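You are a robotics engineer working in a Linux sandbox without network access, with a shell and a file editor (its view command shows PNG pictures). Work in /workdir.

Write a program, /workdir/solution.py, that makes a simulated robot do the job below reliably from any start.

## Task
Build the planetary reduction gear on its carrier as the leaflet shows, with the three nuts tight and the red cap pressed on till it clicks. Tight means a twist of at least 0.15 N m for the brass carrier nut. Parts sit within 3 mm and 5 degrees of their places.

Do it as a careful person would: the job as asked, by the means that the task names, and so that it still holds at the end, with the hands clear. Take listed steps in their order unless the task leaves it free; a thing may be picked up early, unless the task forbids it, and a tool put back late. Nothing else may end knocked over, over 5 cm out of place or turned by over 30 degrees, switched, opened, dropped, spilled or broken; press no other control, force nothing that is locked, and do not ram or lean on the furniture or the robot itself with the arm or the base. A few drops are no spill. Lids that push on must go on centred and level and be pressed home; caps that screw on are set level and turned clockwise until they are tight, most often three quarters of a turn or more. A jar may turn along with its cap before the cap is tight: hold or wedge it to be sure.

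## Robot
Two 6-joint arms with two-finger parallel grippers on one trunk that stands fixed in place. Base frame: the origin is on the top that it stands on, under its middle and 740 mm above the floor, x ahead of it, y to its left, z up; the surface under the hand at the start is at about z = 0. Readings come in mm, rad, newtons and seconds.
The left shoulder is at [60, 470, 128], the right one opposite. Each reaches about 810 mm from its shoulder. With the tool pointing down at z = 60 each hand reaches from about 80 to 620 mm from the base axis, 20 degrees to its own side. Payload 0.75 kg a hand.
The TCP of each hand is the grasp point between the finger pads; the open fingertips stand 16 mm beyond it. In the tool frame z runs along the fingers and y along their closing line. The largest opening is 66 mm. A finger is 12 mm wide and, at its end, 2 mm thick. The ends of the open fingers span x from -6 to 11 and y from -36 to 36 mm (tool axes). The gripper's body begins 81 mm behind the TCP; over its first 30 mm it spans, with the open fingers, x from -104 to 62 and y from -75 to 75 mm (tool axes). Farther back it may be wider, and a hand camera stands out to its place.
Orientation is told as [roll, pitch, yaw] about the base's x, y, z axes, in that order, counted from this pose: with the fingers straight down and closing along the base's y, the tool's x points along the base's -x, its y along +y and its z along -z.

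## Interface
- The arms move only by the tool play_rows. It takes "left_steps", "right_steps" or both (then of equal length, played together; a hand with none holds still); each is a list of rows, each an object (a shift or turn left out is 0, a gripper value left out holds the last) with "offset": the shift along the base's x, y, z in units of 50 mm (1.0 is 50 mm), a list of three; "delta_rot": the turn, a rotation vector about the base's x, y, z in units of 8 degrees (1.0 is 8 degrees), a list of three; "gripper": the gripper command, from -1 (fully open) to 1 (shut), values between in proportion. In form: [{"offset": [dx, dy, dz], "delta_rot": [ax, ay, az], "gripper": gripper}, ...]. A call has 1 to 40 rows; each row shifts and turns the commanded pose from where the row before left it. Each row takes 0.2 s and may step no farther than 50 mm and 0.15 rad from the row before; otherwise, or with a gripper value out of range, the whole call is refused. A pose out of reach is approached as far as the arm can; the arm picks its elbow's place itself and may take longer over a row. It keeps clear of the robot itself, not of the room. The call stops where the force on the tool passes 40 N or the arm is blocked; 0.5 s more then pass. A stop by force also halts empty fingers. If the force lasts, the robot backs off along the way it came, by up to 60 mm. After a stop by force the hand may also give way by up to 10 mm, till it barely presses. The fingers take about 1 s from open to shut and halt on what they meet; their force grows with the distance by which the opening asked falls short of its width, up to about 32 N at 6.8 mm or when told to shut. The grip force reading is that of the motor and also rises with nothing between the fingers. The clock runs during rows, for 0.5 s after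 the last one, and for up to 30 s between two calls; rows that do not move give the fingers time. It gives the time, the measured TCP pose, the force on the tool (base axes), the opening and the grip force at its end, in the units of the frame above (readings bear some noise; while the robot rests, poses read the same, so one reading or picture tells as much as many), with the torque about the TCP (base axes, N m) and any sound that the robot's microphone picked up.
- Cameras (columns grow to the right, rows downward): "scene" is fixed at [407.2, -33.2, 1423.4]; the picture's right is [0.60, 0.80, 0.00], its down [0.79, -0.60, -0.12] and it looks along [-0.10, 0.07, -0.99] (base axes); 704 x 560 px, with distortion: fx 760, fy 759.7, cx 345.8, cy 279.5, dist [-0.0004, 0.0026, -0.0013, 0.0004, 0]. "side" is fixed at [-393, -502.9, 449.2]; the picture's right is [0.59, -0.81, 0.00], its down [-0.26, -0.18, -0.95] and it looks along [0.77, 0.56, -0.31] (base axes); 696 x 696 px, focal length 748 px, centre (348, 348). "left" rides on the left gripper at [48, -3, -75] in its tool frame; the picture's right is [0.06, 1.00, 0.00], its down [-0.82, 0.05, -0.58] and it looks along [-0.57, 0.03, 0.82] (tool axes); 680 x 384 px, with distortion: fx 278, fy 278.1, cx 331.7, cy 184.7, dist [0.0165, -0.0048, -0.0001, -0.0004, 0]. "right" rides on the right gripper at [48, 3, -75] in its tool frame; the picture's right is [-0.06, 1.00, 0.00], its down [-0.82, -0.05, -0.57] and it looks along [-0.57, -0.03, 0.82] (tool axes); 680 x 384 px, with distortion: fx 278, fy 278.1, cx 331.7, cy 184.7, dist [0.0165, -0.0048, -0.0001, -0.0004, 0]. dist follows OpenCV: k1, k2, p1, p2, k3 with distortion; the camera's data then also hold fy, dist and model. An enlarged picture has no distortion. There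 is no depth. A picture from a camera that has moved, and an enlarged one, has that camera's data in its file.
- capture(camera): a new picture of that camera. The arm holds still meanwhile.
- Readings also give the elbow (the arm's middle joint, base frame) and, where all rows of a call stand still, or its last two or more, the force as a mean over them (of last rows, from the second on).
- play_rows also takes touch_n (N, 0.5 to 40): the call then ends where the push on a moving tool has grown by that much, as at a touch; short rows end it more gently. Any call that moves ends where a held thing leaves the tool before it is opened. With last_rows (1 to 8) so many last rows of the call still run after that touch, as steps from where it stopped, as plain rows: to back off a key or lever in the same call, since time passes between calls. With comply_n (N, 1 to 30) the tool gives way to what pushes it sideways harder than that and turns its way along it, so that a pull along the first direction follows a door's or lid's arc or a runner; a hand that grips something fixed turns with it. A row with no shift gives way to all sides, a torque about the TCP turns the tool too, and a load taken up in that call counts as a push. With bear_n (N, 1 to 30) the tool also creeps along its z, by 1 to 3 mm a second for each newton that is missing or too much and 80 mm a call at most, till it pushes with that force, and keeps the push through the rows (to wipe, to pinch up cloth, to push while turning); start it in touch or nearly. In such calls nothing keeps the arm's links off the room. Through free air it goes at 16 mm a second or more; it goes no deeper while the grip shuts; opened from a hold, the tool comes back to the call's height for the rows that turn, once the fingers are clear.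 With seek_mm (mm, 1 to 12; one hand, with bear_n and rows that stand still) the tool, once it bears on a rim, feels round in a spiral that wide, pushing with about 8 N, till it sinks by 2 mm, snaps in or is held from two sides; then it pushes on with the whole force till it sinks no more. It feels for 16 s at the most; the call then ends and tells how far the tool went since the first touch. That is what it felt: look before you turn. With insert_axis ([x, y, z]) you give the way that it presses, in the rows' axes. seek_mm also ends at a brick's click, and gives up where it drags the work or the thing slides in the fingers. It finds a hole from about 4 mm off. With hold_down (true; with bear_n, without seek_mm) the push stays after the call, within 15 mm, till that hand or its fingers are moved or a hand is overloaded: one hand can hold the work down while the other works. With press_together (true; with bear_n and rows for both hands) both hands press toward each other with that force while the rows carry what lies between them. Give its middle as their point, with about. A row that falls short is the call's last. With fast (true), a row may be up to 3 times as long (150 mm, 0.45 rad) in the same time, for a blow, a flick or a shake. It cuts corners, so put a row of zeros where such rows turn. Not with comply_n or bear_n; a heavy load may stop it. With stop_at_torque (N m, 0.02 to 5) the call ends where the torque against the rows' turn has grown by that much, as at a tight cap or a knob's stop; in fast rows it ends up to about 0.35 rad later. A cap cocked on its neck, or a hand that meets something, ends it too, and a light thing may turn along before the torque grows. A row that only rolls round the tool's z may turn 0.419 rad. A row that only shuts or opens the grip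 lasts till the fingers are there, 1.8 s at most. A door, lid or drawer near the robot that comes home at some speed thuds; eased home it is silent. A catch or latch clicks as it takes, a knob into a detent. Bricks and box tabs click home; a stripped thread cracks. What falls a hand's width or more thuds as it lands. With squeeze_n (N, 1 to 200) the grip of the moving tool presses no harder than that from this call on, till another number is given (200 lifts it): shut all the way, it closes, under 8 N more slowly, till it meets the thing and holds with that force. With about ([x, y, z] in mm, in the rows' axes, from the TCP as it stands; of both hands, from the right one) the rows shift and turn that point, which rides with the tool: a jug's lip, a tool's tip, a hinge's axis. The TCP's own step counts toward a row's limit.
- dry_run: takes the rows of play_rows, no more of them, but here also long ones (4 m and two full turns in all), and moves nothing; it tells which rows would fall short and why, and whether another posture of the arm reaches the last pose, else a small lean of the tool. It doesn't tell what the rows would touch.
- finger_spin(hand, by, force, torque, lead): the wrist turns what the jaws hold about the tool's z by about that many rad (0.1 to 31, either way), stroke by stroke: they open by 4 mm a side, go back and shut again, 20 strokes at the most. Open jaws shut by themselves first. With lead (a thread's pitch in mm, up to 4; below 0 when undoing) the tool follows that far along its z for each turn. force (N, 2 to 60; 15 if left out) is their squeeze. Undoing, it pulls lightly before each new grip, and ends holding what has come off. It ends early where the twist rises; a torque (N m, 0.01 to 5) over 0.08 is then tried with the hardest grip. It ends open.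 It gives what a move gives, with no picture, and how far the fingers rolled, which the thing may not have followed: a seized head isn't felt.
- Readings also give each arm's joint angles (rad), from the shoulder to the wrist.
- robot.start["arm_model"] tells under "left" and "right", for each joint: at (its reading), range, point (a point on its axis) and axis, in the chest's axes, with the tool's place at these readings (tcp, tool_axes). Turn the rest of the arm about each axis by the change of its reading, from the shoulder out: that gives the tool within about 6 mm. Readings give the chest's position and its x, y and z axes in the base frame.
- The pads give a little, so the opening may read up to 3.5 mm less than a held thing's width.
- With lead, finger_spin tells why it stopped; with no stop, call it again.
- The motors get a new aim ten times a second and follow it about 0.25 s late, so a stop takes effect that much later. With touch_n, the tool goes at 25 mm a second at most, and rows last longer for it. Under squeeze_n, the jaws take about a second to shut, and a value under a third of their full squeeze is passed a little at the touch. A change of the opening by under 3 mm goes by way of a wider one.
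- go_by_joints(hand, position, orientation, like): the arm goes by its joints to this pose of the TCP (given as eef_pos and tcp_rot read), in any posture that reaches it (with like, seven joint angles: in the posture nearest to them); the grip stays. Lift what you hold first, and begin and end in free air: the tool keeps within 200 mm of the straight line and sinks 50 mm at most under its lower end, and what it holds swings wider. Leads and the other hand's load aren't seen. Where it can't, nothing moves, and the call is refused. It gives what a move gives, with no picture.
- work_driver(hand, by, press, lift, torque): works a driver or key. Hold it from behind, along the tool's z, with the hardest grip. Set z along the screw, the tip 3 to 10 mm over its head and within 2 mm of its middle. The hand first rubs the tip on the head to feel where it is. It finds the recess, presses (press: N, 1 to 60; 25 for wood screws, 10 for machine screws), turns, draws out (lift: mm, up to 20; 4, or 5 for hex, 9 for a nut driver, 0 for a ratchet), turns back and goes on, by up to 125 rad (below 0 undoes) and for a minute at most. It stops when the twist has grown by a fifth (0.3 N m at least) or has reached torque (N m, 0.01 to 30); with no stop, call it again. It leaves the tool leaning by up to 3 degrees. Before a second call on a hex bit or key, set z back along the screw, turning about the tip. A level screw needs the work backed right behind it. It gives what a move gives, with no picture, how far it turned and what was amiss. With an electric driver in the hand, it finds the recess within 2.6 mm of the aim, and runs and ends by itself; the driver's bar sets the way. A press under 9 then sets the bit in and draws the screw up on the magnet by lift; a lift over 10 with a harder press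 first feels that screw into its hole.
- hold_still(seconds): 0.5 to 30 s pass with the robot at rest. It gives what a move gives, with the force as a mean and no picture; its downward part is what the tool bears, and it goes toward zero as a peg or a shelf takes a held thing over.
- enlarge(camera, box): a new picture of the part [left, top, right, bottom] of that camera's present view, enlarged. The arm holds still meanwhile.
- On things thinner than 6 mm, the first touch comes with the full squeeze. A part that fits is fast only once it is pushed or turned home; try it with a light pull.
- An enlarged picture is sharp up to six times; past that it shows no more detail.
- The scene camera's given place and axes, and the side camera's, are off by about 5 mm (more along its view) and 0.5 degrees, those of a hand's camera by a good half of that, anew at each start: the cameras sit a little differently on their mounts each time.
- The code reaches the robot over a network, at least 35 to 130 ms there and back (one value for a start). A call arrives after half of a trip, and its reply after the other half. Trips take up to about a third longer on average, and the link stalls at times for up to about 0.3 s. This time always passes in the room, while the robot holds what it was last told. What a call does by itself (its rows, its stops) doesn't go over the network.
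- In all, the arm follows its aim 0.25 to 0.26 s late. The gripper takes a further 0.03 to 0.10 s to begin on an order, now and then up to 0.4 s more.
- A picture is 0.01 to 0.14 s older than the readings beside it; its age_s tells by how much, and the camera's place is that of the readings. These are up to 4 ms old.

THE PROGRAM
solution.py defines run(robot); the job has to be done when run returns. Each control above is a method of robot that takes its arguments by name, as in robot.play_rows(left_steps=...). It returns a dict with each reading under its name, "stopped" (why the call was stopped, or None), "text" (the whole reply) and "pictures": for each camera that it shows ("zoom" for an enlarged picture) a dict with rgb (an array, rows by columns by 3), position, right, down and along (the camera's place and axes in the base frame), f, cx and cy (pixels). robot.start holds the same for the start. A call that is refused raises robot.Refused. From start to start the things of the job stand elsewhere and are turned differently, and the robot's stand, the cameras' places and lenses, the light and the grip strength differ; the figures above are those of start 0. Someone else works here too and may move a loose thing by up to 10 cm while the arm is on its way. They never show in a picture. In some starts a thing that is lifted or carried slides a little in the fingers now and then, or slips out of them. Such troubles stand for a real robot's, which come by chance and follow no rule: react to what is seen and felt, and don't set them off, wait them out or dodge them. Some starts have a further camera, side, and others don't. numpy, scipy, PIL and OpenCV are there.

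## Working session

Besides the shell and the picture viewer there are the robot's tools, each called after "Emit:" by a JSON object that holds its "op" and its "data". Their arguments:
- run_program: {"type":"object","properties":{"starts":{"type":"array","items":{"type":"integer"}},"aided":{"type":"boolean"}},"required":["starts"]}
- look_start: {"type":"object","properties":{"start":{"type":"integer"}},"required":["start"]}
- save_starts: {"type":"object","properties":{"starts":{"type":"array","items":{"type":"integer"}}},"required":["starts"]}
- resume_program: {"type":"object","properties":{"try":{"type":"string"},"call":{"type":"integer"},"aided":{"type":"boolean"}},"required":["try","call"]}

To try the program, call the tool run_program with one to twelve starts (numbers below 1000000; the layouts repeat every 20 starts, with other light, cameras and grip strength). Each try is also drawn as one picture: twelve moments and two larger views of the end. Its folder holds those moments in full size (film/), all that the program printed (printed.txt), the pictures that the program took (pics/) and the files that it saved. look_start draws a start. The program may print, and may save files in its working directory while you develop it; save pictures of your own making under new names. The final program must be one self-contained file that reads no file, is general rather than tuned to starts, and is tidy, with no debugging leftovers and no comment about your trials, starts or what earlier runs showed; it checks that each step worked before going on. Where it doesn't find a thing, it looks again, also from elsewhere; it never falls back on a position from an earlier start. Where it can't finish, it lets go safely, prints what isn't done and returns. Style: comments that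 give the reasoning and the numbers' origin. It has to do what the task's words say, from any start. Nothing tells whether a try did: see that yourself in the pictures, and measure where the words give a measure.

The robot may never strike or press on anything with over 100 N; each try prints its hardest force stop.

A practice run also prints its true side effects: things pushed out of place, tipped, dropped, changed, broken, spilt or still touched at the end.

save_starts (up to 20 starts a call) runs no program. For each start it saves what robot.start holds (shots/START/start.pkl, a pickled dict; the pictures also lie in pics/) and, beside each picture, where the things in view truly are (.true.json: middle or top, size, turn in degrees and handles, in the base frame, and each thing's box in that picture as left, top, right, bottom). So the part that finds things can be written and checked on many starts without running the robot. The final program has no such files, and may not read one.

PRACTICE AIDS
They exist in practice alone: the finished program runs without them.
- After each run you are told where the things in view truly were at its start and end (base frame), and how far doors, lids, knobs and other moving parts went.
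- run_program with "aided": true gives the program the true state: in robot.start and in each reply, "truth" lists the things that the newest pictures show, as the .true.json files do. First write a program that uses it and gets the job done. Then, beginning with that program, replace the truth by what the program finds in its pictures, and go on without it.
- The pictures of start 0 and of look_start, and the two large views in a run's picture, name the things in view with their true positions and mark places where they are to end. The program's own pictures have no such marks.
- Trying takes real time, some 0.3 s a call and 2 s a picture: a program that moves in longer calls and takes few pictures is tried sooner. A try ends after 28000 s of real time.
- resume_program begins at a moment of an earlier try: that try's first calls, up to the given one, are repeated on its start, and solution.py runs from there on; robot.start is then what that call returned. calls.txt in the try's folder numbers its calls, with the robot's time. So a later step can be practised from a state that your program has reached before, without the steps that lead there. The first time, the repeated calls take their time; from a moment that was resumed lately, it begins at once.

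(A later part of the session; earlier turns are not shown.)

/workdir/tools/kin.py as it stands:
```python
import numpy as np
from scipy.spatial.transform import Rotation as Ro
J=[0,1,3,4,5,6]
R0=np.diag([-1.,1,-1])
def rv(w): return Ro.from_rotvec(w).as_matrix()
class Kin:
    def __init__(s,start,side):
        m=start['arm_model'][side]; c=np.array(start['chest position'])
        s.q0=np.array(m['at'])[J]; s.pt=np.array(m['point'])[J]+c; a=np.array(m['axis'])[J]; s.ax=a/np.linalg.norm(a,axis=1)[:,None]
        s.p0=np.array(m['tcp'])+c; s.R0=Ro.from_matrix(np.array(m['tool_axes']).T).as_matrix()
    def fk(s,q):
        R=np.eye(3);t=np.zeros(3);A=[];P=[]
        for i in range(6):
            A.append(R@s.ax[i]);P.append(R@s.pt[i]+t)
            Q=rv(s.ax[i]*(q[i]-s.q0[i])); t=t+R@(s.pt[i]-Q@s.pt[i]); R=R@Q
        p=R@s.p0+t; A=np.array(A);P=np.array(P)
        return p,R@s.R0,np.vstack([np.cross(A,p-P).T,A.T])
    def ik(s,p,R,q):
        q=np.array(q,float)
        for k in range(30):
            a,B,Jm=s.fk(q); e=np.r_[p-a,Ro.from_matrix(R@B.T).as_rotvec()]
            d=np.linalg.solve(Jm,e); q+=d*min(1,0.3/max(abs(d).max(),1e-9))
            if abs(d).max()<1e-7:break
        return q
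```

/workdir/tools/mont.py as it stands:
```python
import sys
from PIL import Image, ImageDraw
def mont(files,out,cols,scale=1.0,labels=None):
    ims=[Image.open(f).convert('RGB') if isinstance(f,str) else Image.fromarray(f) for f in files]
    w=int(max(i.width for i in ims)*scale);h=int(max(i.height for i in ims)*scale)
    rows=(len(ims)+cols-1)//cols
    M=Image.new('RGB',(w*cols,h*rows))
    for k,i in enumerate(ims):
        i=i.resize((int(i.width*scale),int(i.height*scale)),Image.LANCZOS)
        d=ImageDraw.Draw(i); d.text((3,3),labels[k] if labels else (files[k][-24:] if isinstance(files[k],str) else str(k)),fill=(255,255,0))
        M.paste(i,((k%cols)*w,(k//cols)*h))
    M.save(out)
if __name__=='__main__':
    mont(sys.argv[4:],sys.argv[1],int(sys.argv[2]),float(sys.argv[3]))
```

View /workdir/view/a.png

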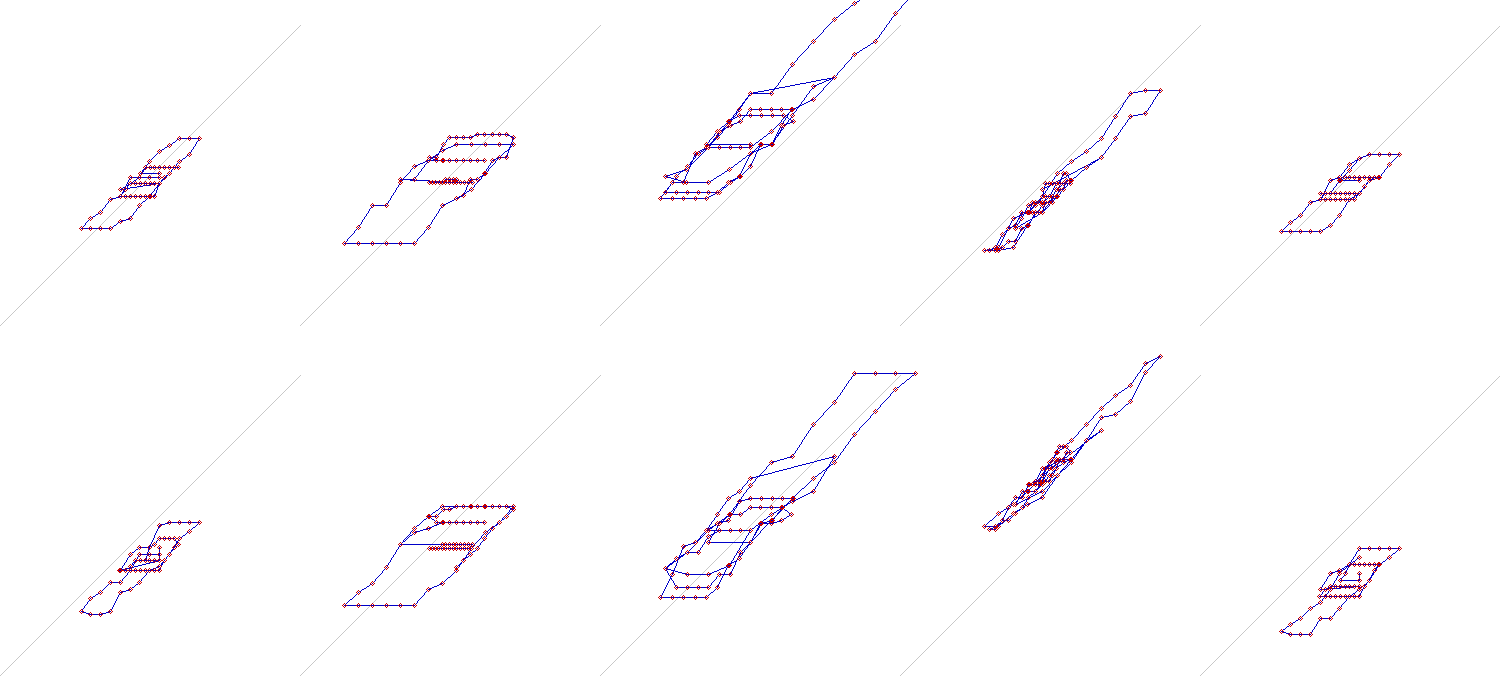

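```bash
cd /workdir; df -h /workdir /tmp | tail -2; mkdir -p src
cat > src/dev.py <<'E'


# ---- development only ----
import pickle as _pk, time as _tm
class _Rec:
    """Wraps the robot and records every call, with pictures."""
    def __init__(s, robot):
        s._r = robot; s.start = robot.start; s.Refused = robot.Refused; s.n = 0; s.tag = ''
        s.f = open('log.pkl', 'wb'); s._put('start', {}, robot.start)
    def _put(s, name, kw, r):
        d = {a: b for a, b in r.items() if a != 'pictures'}
        d['pictures'] = {c: {a: (b if a != 'rgb' else cv2.imencode('.jpg', b[..., ::-1], [cv2.IMWRITE_JPEG_QUALITY, 97, cv2.IMWRITE_JPEG_SAMPLING_FACTOR, cv2.IMWRITE_JPEG_SAMPLING_FACTOR_444])[1]) for a, b in p.items()} for c, p in r.get('pictures', {}).items()}
        _pk.dump({'n': s.n, 'call': name, 'kw': kw, 'r': d, 'tag': s.tag, 'wall': _tm.time(), 'cpu': _tm.process_time()}, s.f); s.f.flush()
    def __getattr__(s, name):
        fn = getattr(s._r, name)
        def call(**kw):
            r = fn(**kw); s.n += 1; s._put(name, kw, r); return r
        return call
E
cat > tools/lg.py <<'E'
import pickle,cv2,numpy as np
def load(run,decode=True):
    out=[]
    with open(f'/workdir/runs/{run}/log.pkl','rb') as f:
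        while True:
            try: d=pickle.load(f)
            except (EOFError,pickle.UnpicklingError): break
            out.append(d)
    last={}
    for d in out:
        if 'left_eef_pos' in d['r']: last=d['r']
        d['state']=last
    return out
def pic(d,name=None):
    ps=d['r']['pictures']
    p=dict(ps[name] if name else next(iter(ps.values())))
    p['rgb']=np.ascontiguousarray(cv2.imdecode(p['rgb'],1)[...,::-1]); return p
def pics(L): return [d for d in L[1:] if d['r'].get('pictures') and d['call'] in('capture','enlarge')]
E
cat > /tmp/exp.py <<'E'
import numpy as np, cv2
from scipy.spatial.transform import Rotation as Ro
R0=np.diag([-1.,1,-1])
def run(robot):
    robot=_Rec(robot); s=robot.start
    cmd={}
    SH={'left':np.array([60,470.]),'right':np.array([60,-470.])}
    def go(h,p,R,g=None):
        P,Q=cmd[h]
        d=np.array(p)-P; w=(R*Q.inv()).as_rotvec()
        n=int(max(1,np.ceil(np.linalg.norm(d)/45),np.ceil(np.linalg.norm(w)/0.145)))
        rows=[{'offset':list(d/n/50),'delta_rot':list(w/n/np.radians(8))}]*n+[{'offset':[0,0,0]}]*2
        if g is not None: rows=[dict(r,gripper=g) for r in rows]
        r=robot.play_rows(**{h+'_steps':rows}); cmd[h]=(np.array(p,float),R)
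        if r['stopped']: print(r['stopped'])
    def zoom(h,X,size,tag):
        # picture round world point X
        robot.tag=tag
        st=last[0]
        p,R=cmd[h]; T=R.as_matrix()@R0
        sg=1 if h=='left' else -1
        C=p+T@np.array([48,-3*sg,-75]); ax=np.array([[0.06*sg,1,0],[-0.82,0.05*sg,-0.575],[-0.572,0.03*sg,0.82]])@T.T
        d=ax@(np.array(X)-C); u=331.7+278*d[0]/d[2]; v=184.7+278*d[1]/d[2]
        hh=min(max(278*size/d[2]/2,32),191); ww=hh*680/384
        u=np.clip(u,ww,680-ww); v=np.clip(v,hh,384-hh)
        robot.enlarge(camera=h,box=[float(u-ww),float(v-hh),float(u+ww),float(v+hh)])
    last=[None]
    for h,p in(('left',[350,400,240]),('right',[330,-330,240])):
        r=robot.go_by_joints(hand=h,position=p,orientation=[0,0,0]); cmd[h]=(np.array(p,float),Ro.identity())
    print(r['text'][:600])
    for h in('left','right'):
        for g in(-1,0,1):
            go(h,cmd[h][0],cmd[h][1],g); robot.play_rows(**{h+'_steps':[{'gripper':g}]*3})
            robot.tag=f'finger {h} {g}'
            robot.capture(camera=h)
            if g>-1: robot.enlarge(camera=h,box=[250,90,420,186])
        go(h,cmd[h][0],cmd[h][1],-1)
    def view(h,X,dist,yaw,tilt,size,tag,off=0):
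        # camera looks at X from dist; tilt: angle of the tool about its y (positive: camera more vertical)
        R=Ro.from_euler('z',yaw,degrees=True)*Ro.from_euler('y',tilt,degrees=True)
        T=R.as_matrix()@R0
        a=np.radians(24+off); d=np.array([-np.sin(a),0,np.cos(a)])
        p=np.array(X)-T@(np.array([48,0,-75])+dist*d)
        go(h,p,R); zoom(h,X,size,tag)
    C=[250,75,40]
    for yaw,tilt,dist in[(-60,0,220),(-60,20,200),(-60,-20,220),(-20,0,200),(20,0,200),(60,0,220),(60,15,260),(0,15,300),(-60,0,320),(-100,0,200),(-140,0,200),(-140,20,260),(-90,-25,260),(-30,-25,280),(-60,0,170)]:
        view('left',C,dist,yaw,tilt,170,f'carrier {yaw} {tilt} {dist}')
    for name,X,sz in[('planet',[239,198,20],70),('sun',[420,125,30],80),('thrust',[420,35,23],70),('cage',[288,310,20],50),('annulus',[401,236,22],170)]:
        for yaw,tilt in[(-50,15),(-30,-15)]:
            view('left',X,230 if sz>100 else 160,yaw,tilt,sz,name)
    go('left',[350,400,240],Ro.identity())
    for name,X,sz in[('cover',[403,-85,28],140),('washer',[295,-113,23],60),('socket',[227,-113,23],60),('pin',[358,-252,30],80),('cap',[420,-255,20],70),('nut',[150,-230,10],90),('nut2',[480,-280,10],90)]:
        for yaw,tilt in[(50,15),(30,-20)]:
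            view('right',X,200 if sz>100 else 170,yaw,tilt,sz,name)
    go('right',[300,-50,200],Ro.from_euler('z',60,degrees=True)*Ro.from_euler('y',-25,degrees=True),0)
    for yaw in (-90,-60,-30,0):
        go('left',[300,170,170],Ro.from_euler('z',-90,degrees=True)*Ro.from_euler('y',-45,degrees=True)) if yaw==-90 else None
        go('right',[300,-50,200],Ro.from_euler('z',150+yaw,degrees=True),0)
        zoom('left',[300,-50,220],140,'other')
E
cat /tmp/exp.py src/dev.py > solution.py
```

```text
/dev/vda        252G  1.6G   80G   2% /
/dev/vda        252G  1.6G   80G   2% /
```

Emit:
{"op": "run_program", "data": {"starts": [4,24]}}

```text
start 4: the program ran to its end; ended at 120 s after 115 calls; force stops 0; side effects: none; picture: runs/005_start4/film.png
truly, at the start (base frame, mm): planet pin middle [362.0, -235.0, 30.0], turned -45.0 degrees; brass planet washer middle [295.0, -55.0, 23.0], turned -90.0 degrees; needle roller cage middle [288.0, 310.0, 20.0], turned 88.0 degrees; planet gear middle [158.0, 215.0, 14.0], turned -123.0 degrees; planet pin middle [355.0, -270.0, 30.0], turned 84.0 degrees; brass planet washer middle [295.0, -113.0, 23.0], turned -90.0 degrees; needle roller cage middle [328.0, 388.0, 20.0], turned 63.0 degrees; planet gear middle [163.0, 310.0, 15.0], turned 110.0 degrees; planet pin middle [512.0, -171.0, 18.0], turned 167.0 degrees; brass planet washer middle [295.0, -171.0, 23.0], turned -90.0 degrees; needle roller cage middle [403.0, 345.0, 20.0], turned 33.0 degrees; planet gear middle [239.0, 198.0, 20.0], turned -20.0 degrees; copper thrust ring middle [420.0, 35.0, 23.0], turned -90.0 degrees; sun gear middle [420.0, 125.0, 29.0], turned -90.0 degrees; annulus gear middle [401.0, 236.0, 22.0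], turned 96.0 degrees; carrier cover middle [403.0, -85.0, 30.0], turned -90.0 degrees
truly, at the end (base frame, mm): planet pin middle [362.0, -235.0, 30.0], turned -45.0 degrees; brass planet washer middle [295.0, -55.0, 23.0], turned -90.0 degrees; needle roller cage middle [288.0, 310.0, 20.0], turned 88.0 degrees; planet gear middle [158.0, 215.0, 14.0], turned -123.0 degrees; planet pin middle [355.0, -270.0, 30.0], turned 84.0 degrees; brass planet washer middle [295.0, -113.0, 23.0], turned -90.0 degrees; needle roller cage middle [328.0, 388.0, 20.0], turned 63.0 degrees; planet gear middle [163.0, 310.0, 15.0], turned 110.0 degrees; planet pin middle [512.0, -171.0, 18.0], turned 167.0 degrees; brass planet washer middle [295.0, -171.0, 23.0], turned -90.0 degrees; needle roller cage middle [403.0, 345.0, 20.0], turned 33.0 degrees; planet gear middle [239.0, 198.0, 20.0], turned -20.0 degrees; copper thrust ring middle [420.0, 35.0, 23.0], turned -90.0 degrees; sun gear middle [420.0, 125.0, 29.0], turned -90.0 degrees; annulus gear middle [401.0, 236.0, 22.0], turned 96.0 degrees; carrier cover middle [403.0, -85.0, 30.0], turned -90.0 degrees
clock: 2.0
left_eef_pos: [351.6, 401.0, 233.8]
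left_tcp_rot: [0.005, 0.021, 0.0]
left_contact_force: [4.8, -0.3, 1.9]
left_wrist_torque: [0.02, 0.07, -0.07]
left_grip_width: 66.1
left_grip_force: 0.1
left_joint angles: [0.232, -0.183, 0.0, 1.754, 0.0, 1.593, 0.23]
left_elbow: [64.1, 469.1, 434.0]
right_eef_pos: [330.9, -327.7, 233.9]
right_tcp_rot: [-0.011, 0.021, 0.002]
right_contact_force: [3.8, 3.0, 1.8]
right_wrist_torque: [-0.05, 0.01, -0.09]
right_grip_width: 66.1
right_grip_force: 0.1
right_joint angles: [0.483, -0.161, 0.0, 1.733, 0.0, 1.593, 0.48]
right_elbow: [69.2, -465.0, 433.9]
ch

start 24: the program ran to its end; ended at 124 s after 115 calls; force stops 0; side effects: none; picture: runs/005_start24/film.png
truly, at the start (base frame, mm): planet pin middle [362.0, -235.0, 30.0], turned -45.0 degrees; brass planet washer middle [295.0, -55.0, 23.0], turned -90.0 degrees; needle roller cage middle [288.0, 310.0, 20.0], turned 89.0 degrees; planet gear middle [157.0, 215.0, 14.0], turned -123.0 degrees; planet pin middle [355.0, -270.0, 30.0], turned 84.0 degrees; brass planet washer middle [295.0, -113.0, 23.0], turned -90.0 degrees; needle roller cage middle [328.0, 388.0, 20.0], turned 63.0 degrees; planet gear middle [163.0, 310.0, 15.0], turned 110.0 degrees; planet pin middle [512.0, -171.0, 18.0], turned 167.0 degrees; brass planet washer middle [295.0, -171.0, 23.0], turned -90.0 degrees; needle roller cage middle [403.0, 345.0, 20.0], turned 33.0 degrees; planet gear middle [239.0, 198.0, 20.0], turned -20.0 degrees; copper thrust ring middle [420.0, 35.0, 23.0], turned -90.0 degrees; sun gear middle [420.0, 125.0, 29.0], turned -90.0 degrees; annulus gear middle [401.0, 236.0, 22.0], turned 96.0 degrees; carrier cover middle [403.0, -85.0, 30.0], turned -90.0 degrees
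truly, at the end (base frame, mm): planet pin middle [362.0, -235.0, 30.0], turned -45.0 degrees; brass planet washer middle [295.0, -55.0, 23.0], turned -90.0 degrees; needle roller cage middle [288.0, 310.0, 20.0], turned 89.0 degrees; planet gear middle [157.0, 215.0, 14.0], turned -123.0 degrees; planet pin middle [355.0, -270.0, 30.0], turned 84.0 degrees; brass planet washer middle [295.0, -113.0, 23.0], turned -90.0 degrees; needle roller cage middle [328.0, 388.0, 20.0], turned 63.0 degrees; planet gear middle [163.0, 310.0, 15.0], turned 110.0 degrees; planet pin middle [512.0, -171.0, 18.0], turned 167.0 degrees; brass planet washer middle [295.0, -171.0, 23.0], turned -90.0 degrees; needle roller cage middle [403.0, 345.0, 20.0], turned 33.0 degrees; planet gear middle [239.0, 198.0, 20.0], turned -20.0 degrees; copper thrust ring middle [420.0, 35.0, 23.0], turned -90.0 degrees; sun gear middle [420.0, 125.0, 29.0], turned -90.0 degrees; annulus gear middle [401.0, 236.0, 22.0], turned 96.0 degrees; carrier cover middle [403.0, -85.0, 30.0], turned -90.0 degrees
clock: 3.3
left_eef_pos: [351.0, 398.3, 233.6]
left_tcp_rot: [0.007, 0.023, -0.002]
left_contact_force: [4.0, -2.1, 2.5]
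left_wrist_torque: [-0.02, 0.06, 0.09]
left_grip_width: 66.0
left_grip_force: 0.1
left_joint angles: [0.243, -0.182, 0.0, 1.754, 0.0, 1.593, 0.241]
left_elbow: [63.9, 469.0, 434.0]
right_eef_pos: [330.8, -328.4, 233.8]
right_tcp_rot: [-0.009, 0.021, 0.002]
right_contact_force: [4.8, 3.2, 2.2]
right_wrist_torque: [-0.04, 0.0, -0.1]
right_grip_width: 66.0
right_grip_force: 0.2
right_joint angles: [0.48, -0.162, 0.0, 1.733, 0.002, 1.593, 0.476]
right_elbow: [68.9, -464.9, 433.9
```

```bash
cd /workdir; cat > tools/show.py <<'E'
import sys; sys.path.insert(0,'/workdir/tools')
from lg import *; from mont import mont
run,cols,scale=sys.argv[1],int(sys.argv[2]),float(sys.argv[3])
P=pics(load(run)); idx=[]
for a in sys.argv[4:]:
    if ':' in a: i,j=a.split(':'); idx+=list(range(len(P)))[int(i or 0):int(j or len(P))]
    else: idx.append(int(a))
mont([pic(P[i])['rgb'] for i in idx],'/workdir/view/a.png',cols,scale,[f"{i} n{P[i]['n']} {P[i]['tag']}" for i in idx]); print(len(P))
E
python3 tools/show.py 005_start4 3 0.9 0:5 49:53 25:31
```

```text
53
```

View /workdir/view/a.png

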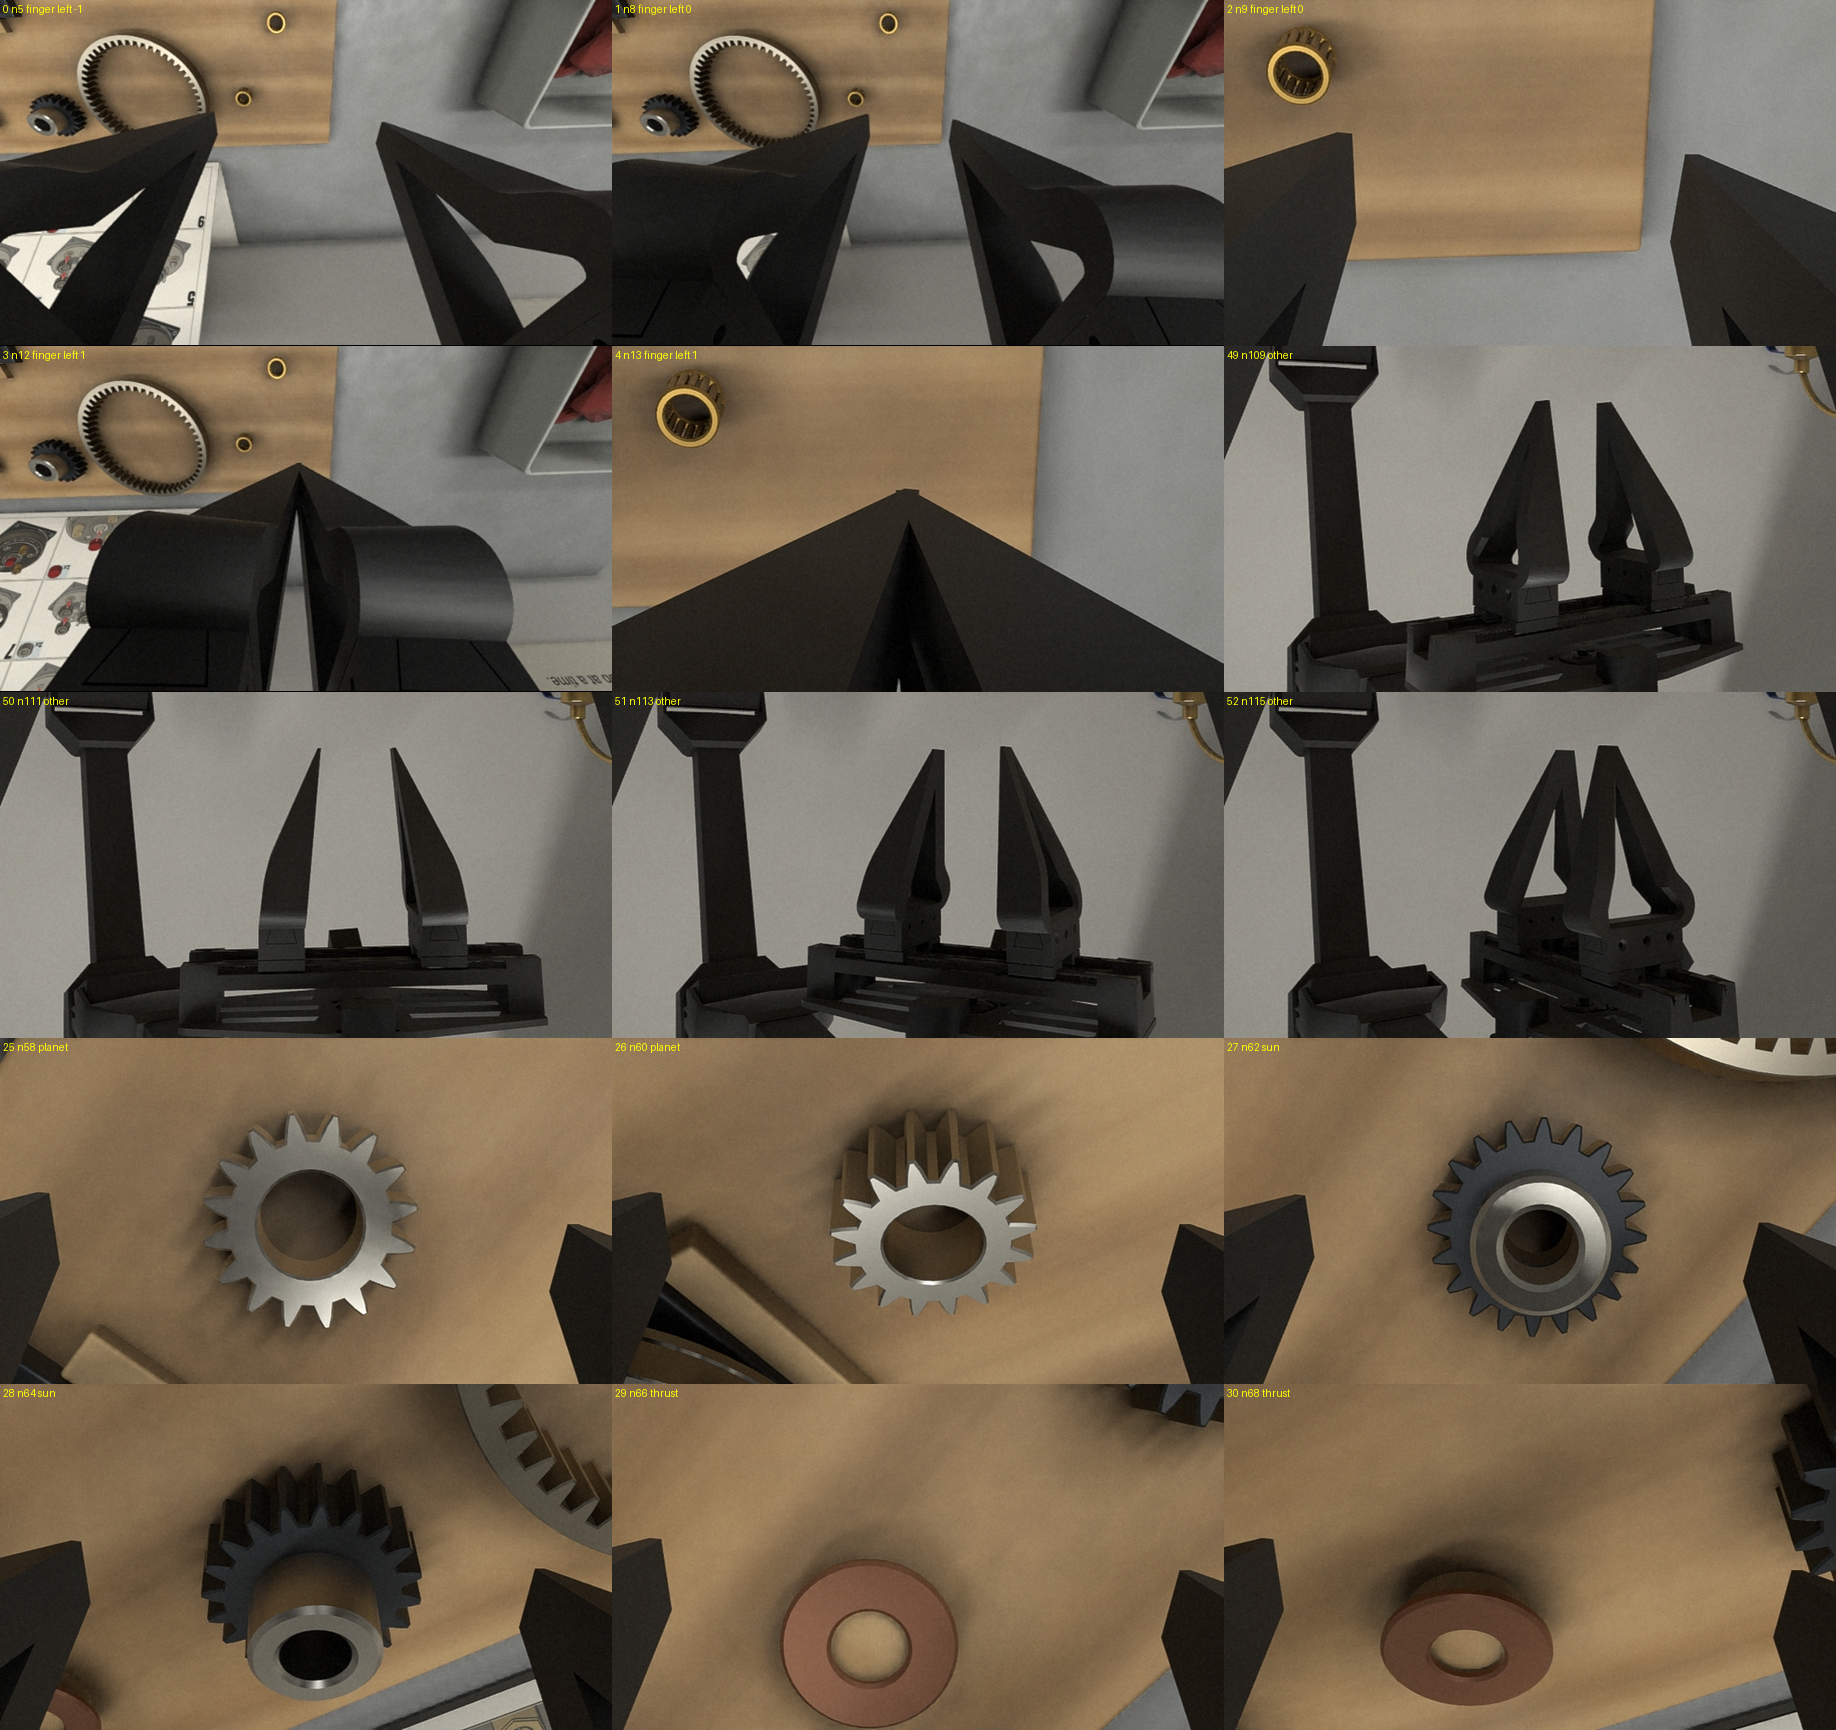

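```bash
cd /workdir; python3 tools/show.py 005_start4 3 0.9 31:49
```

```text
53
```

View /workdir/view/a.png

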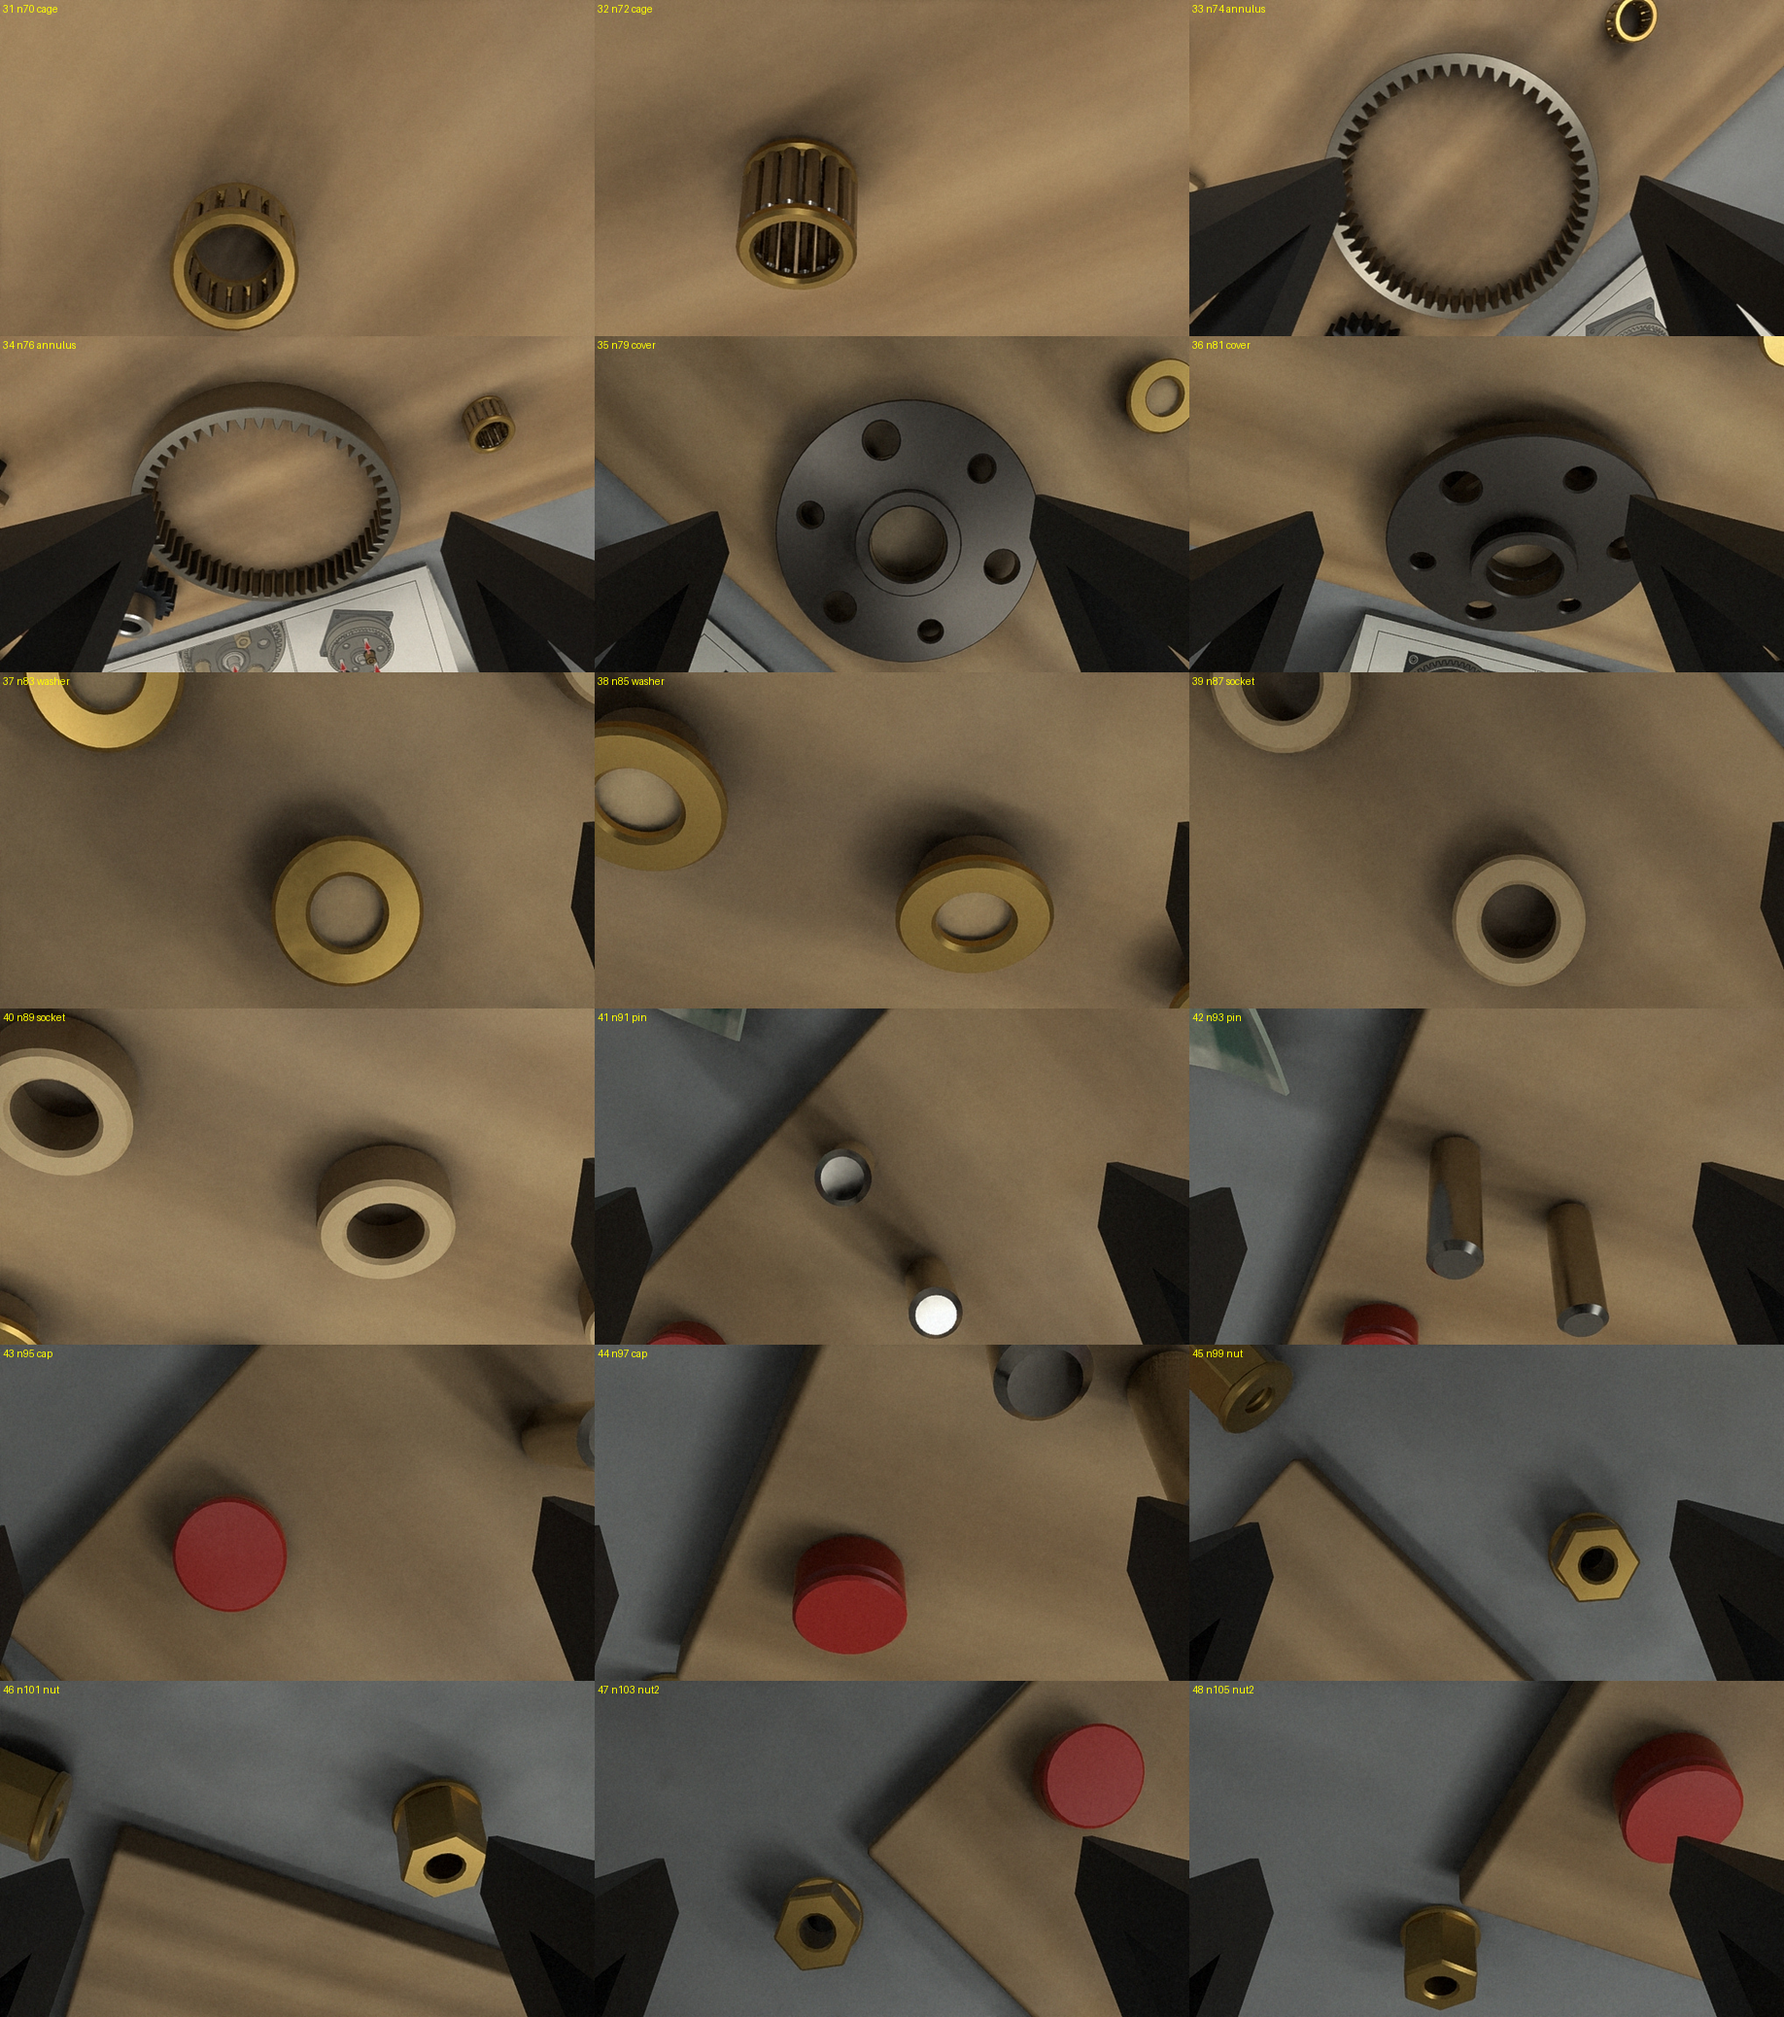

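```bash
cd /workdir
python3 tools/show.py 005_start4 2 1.3 12 18 22 23
```

```text
53
```

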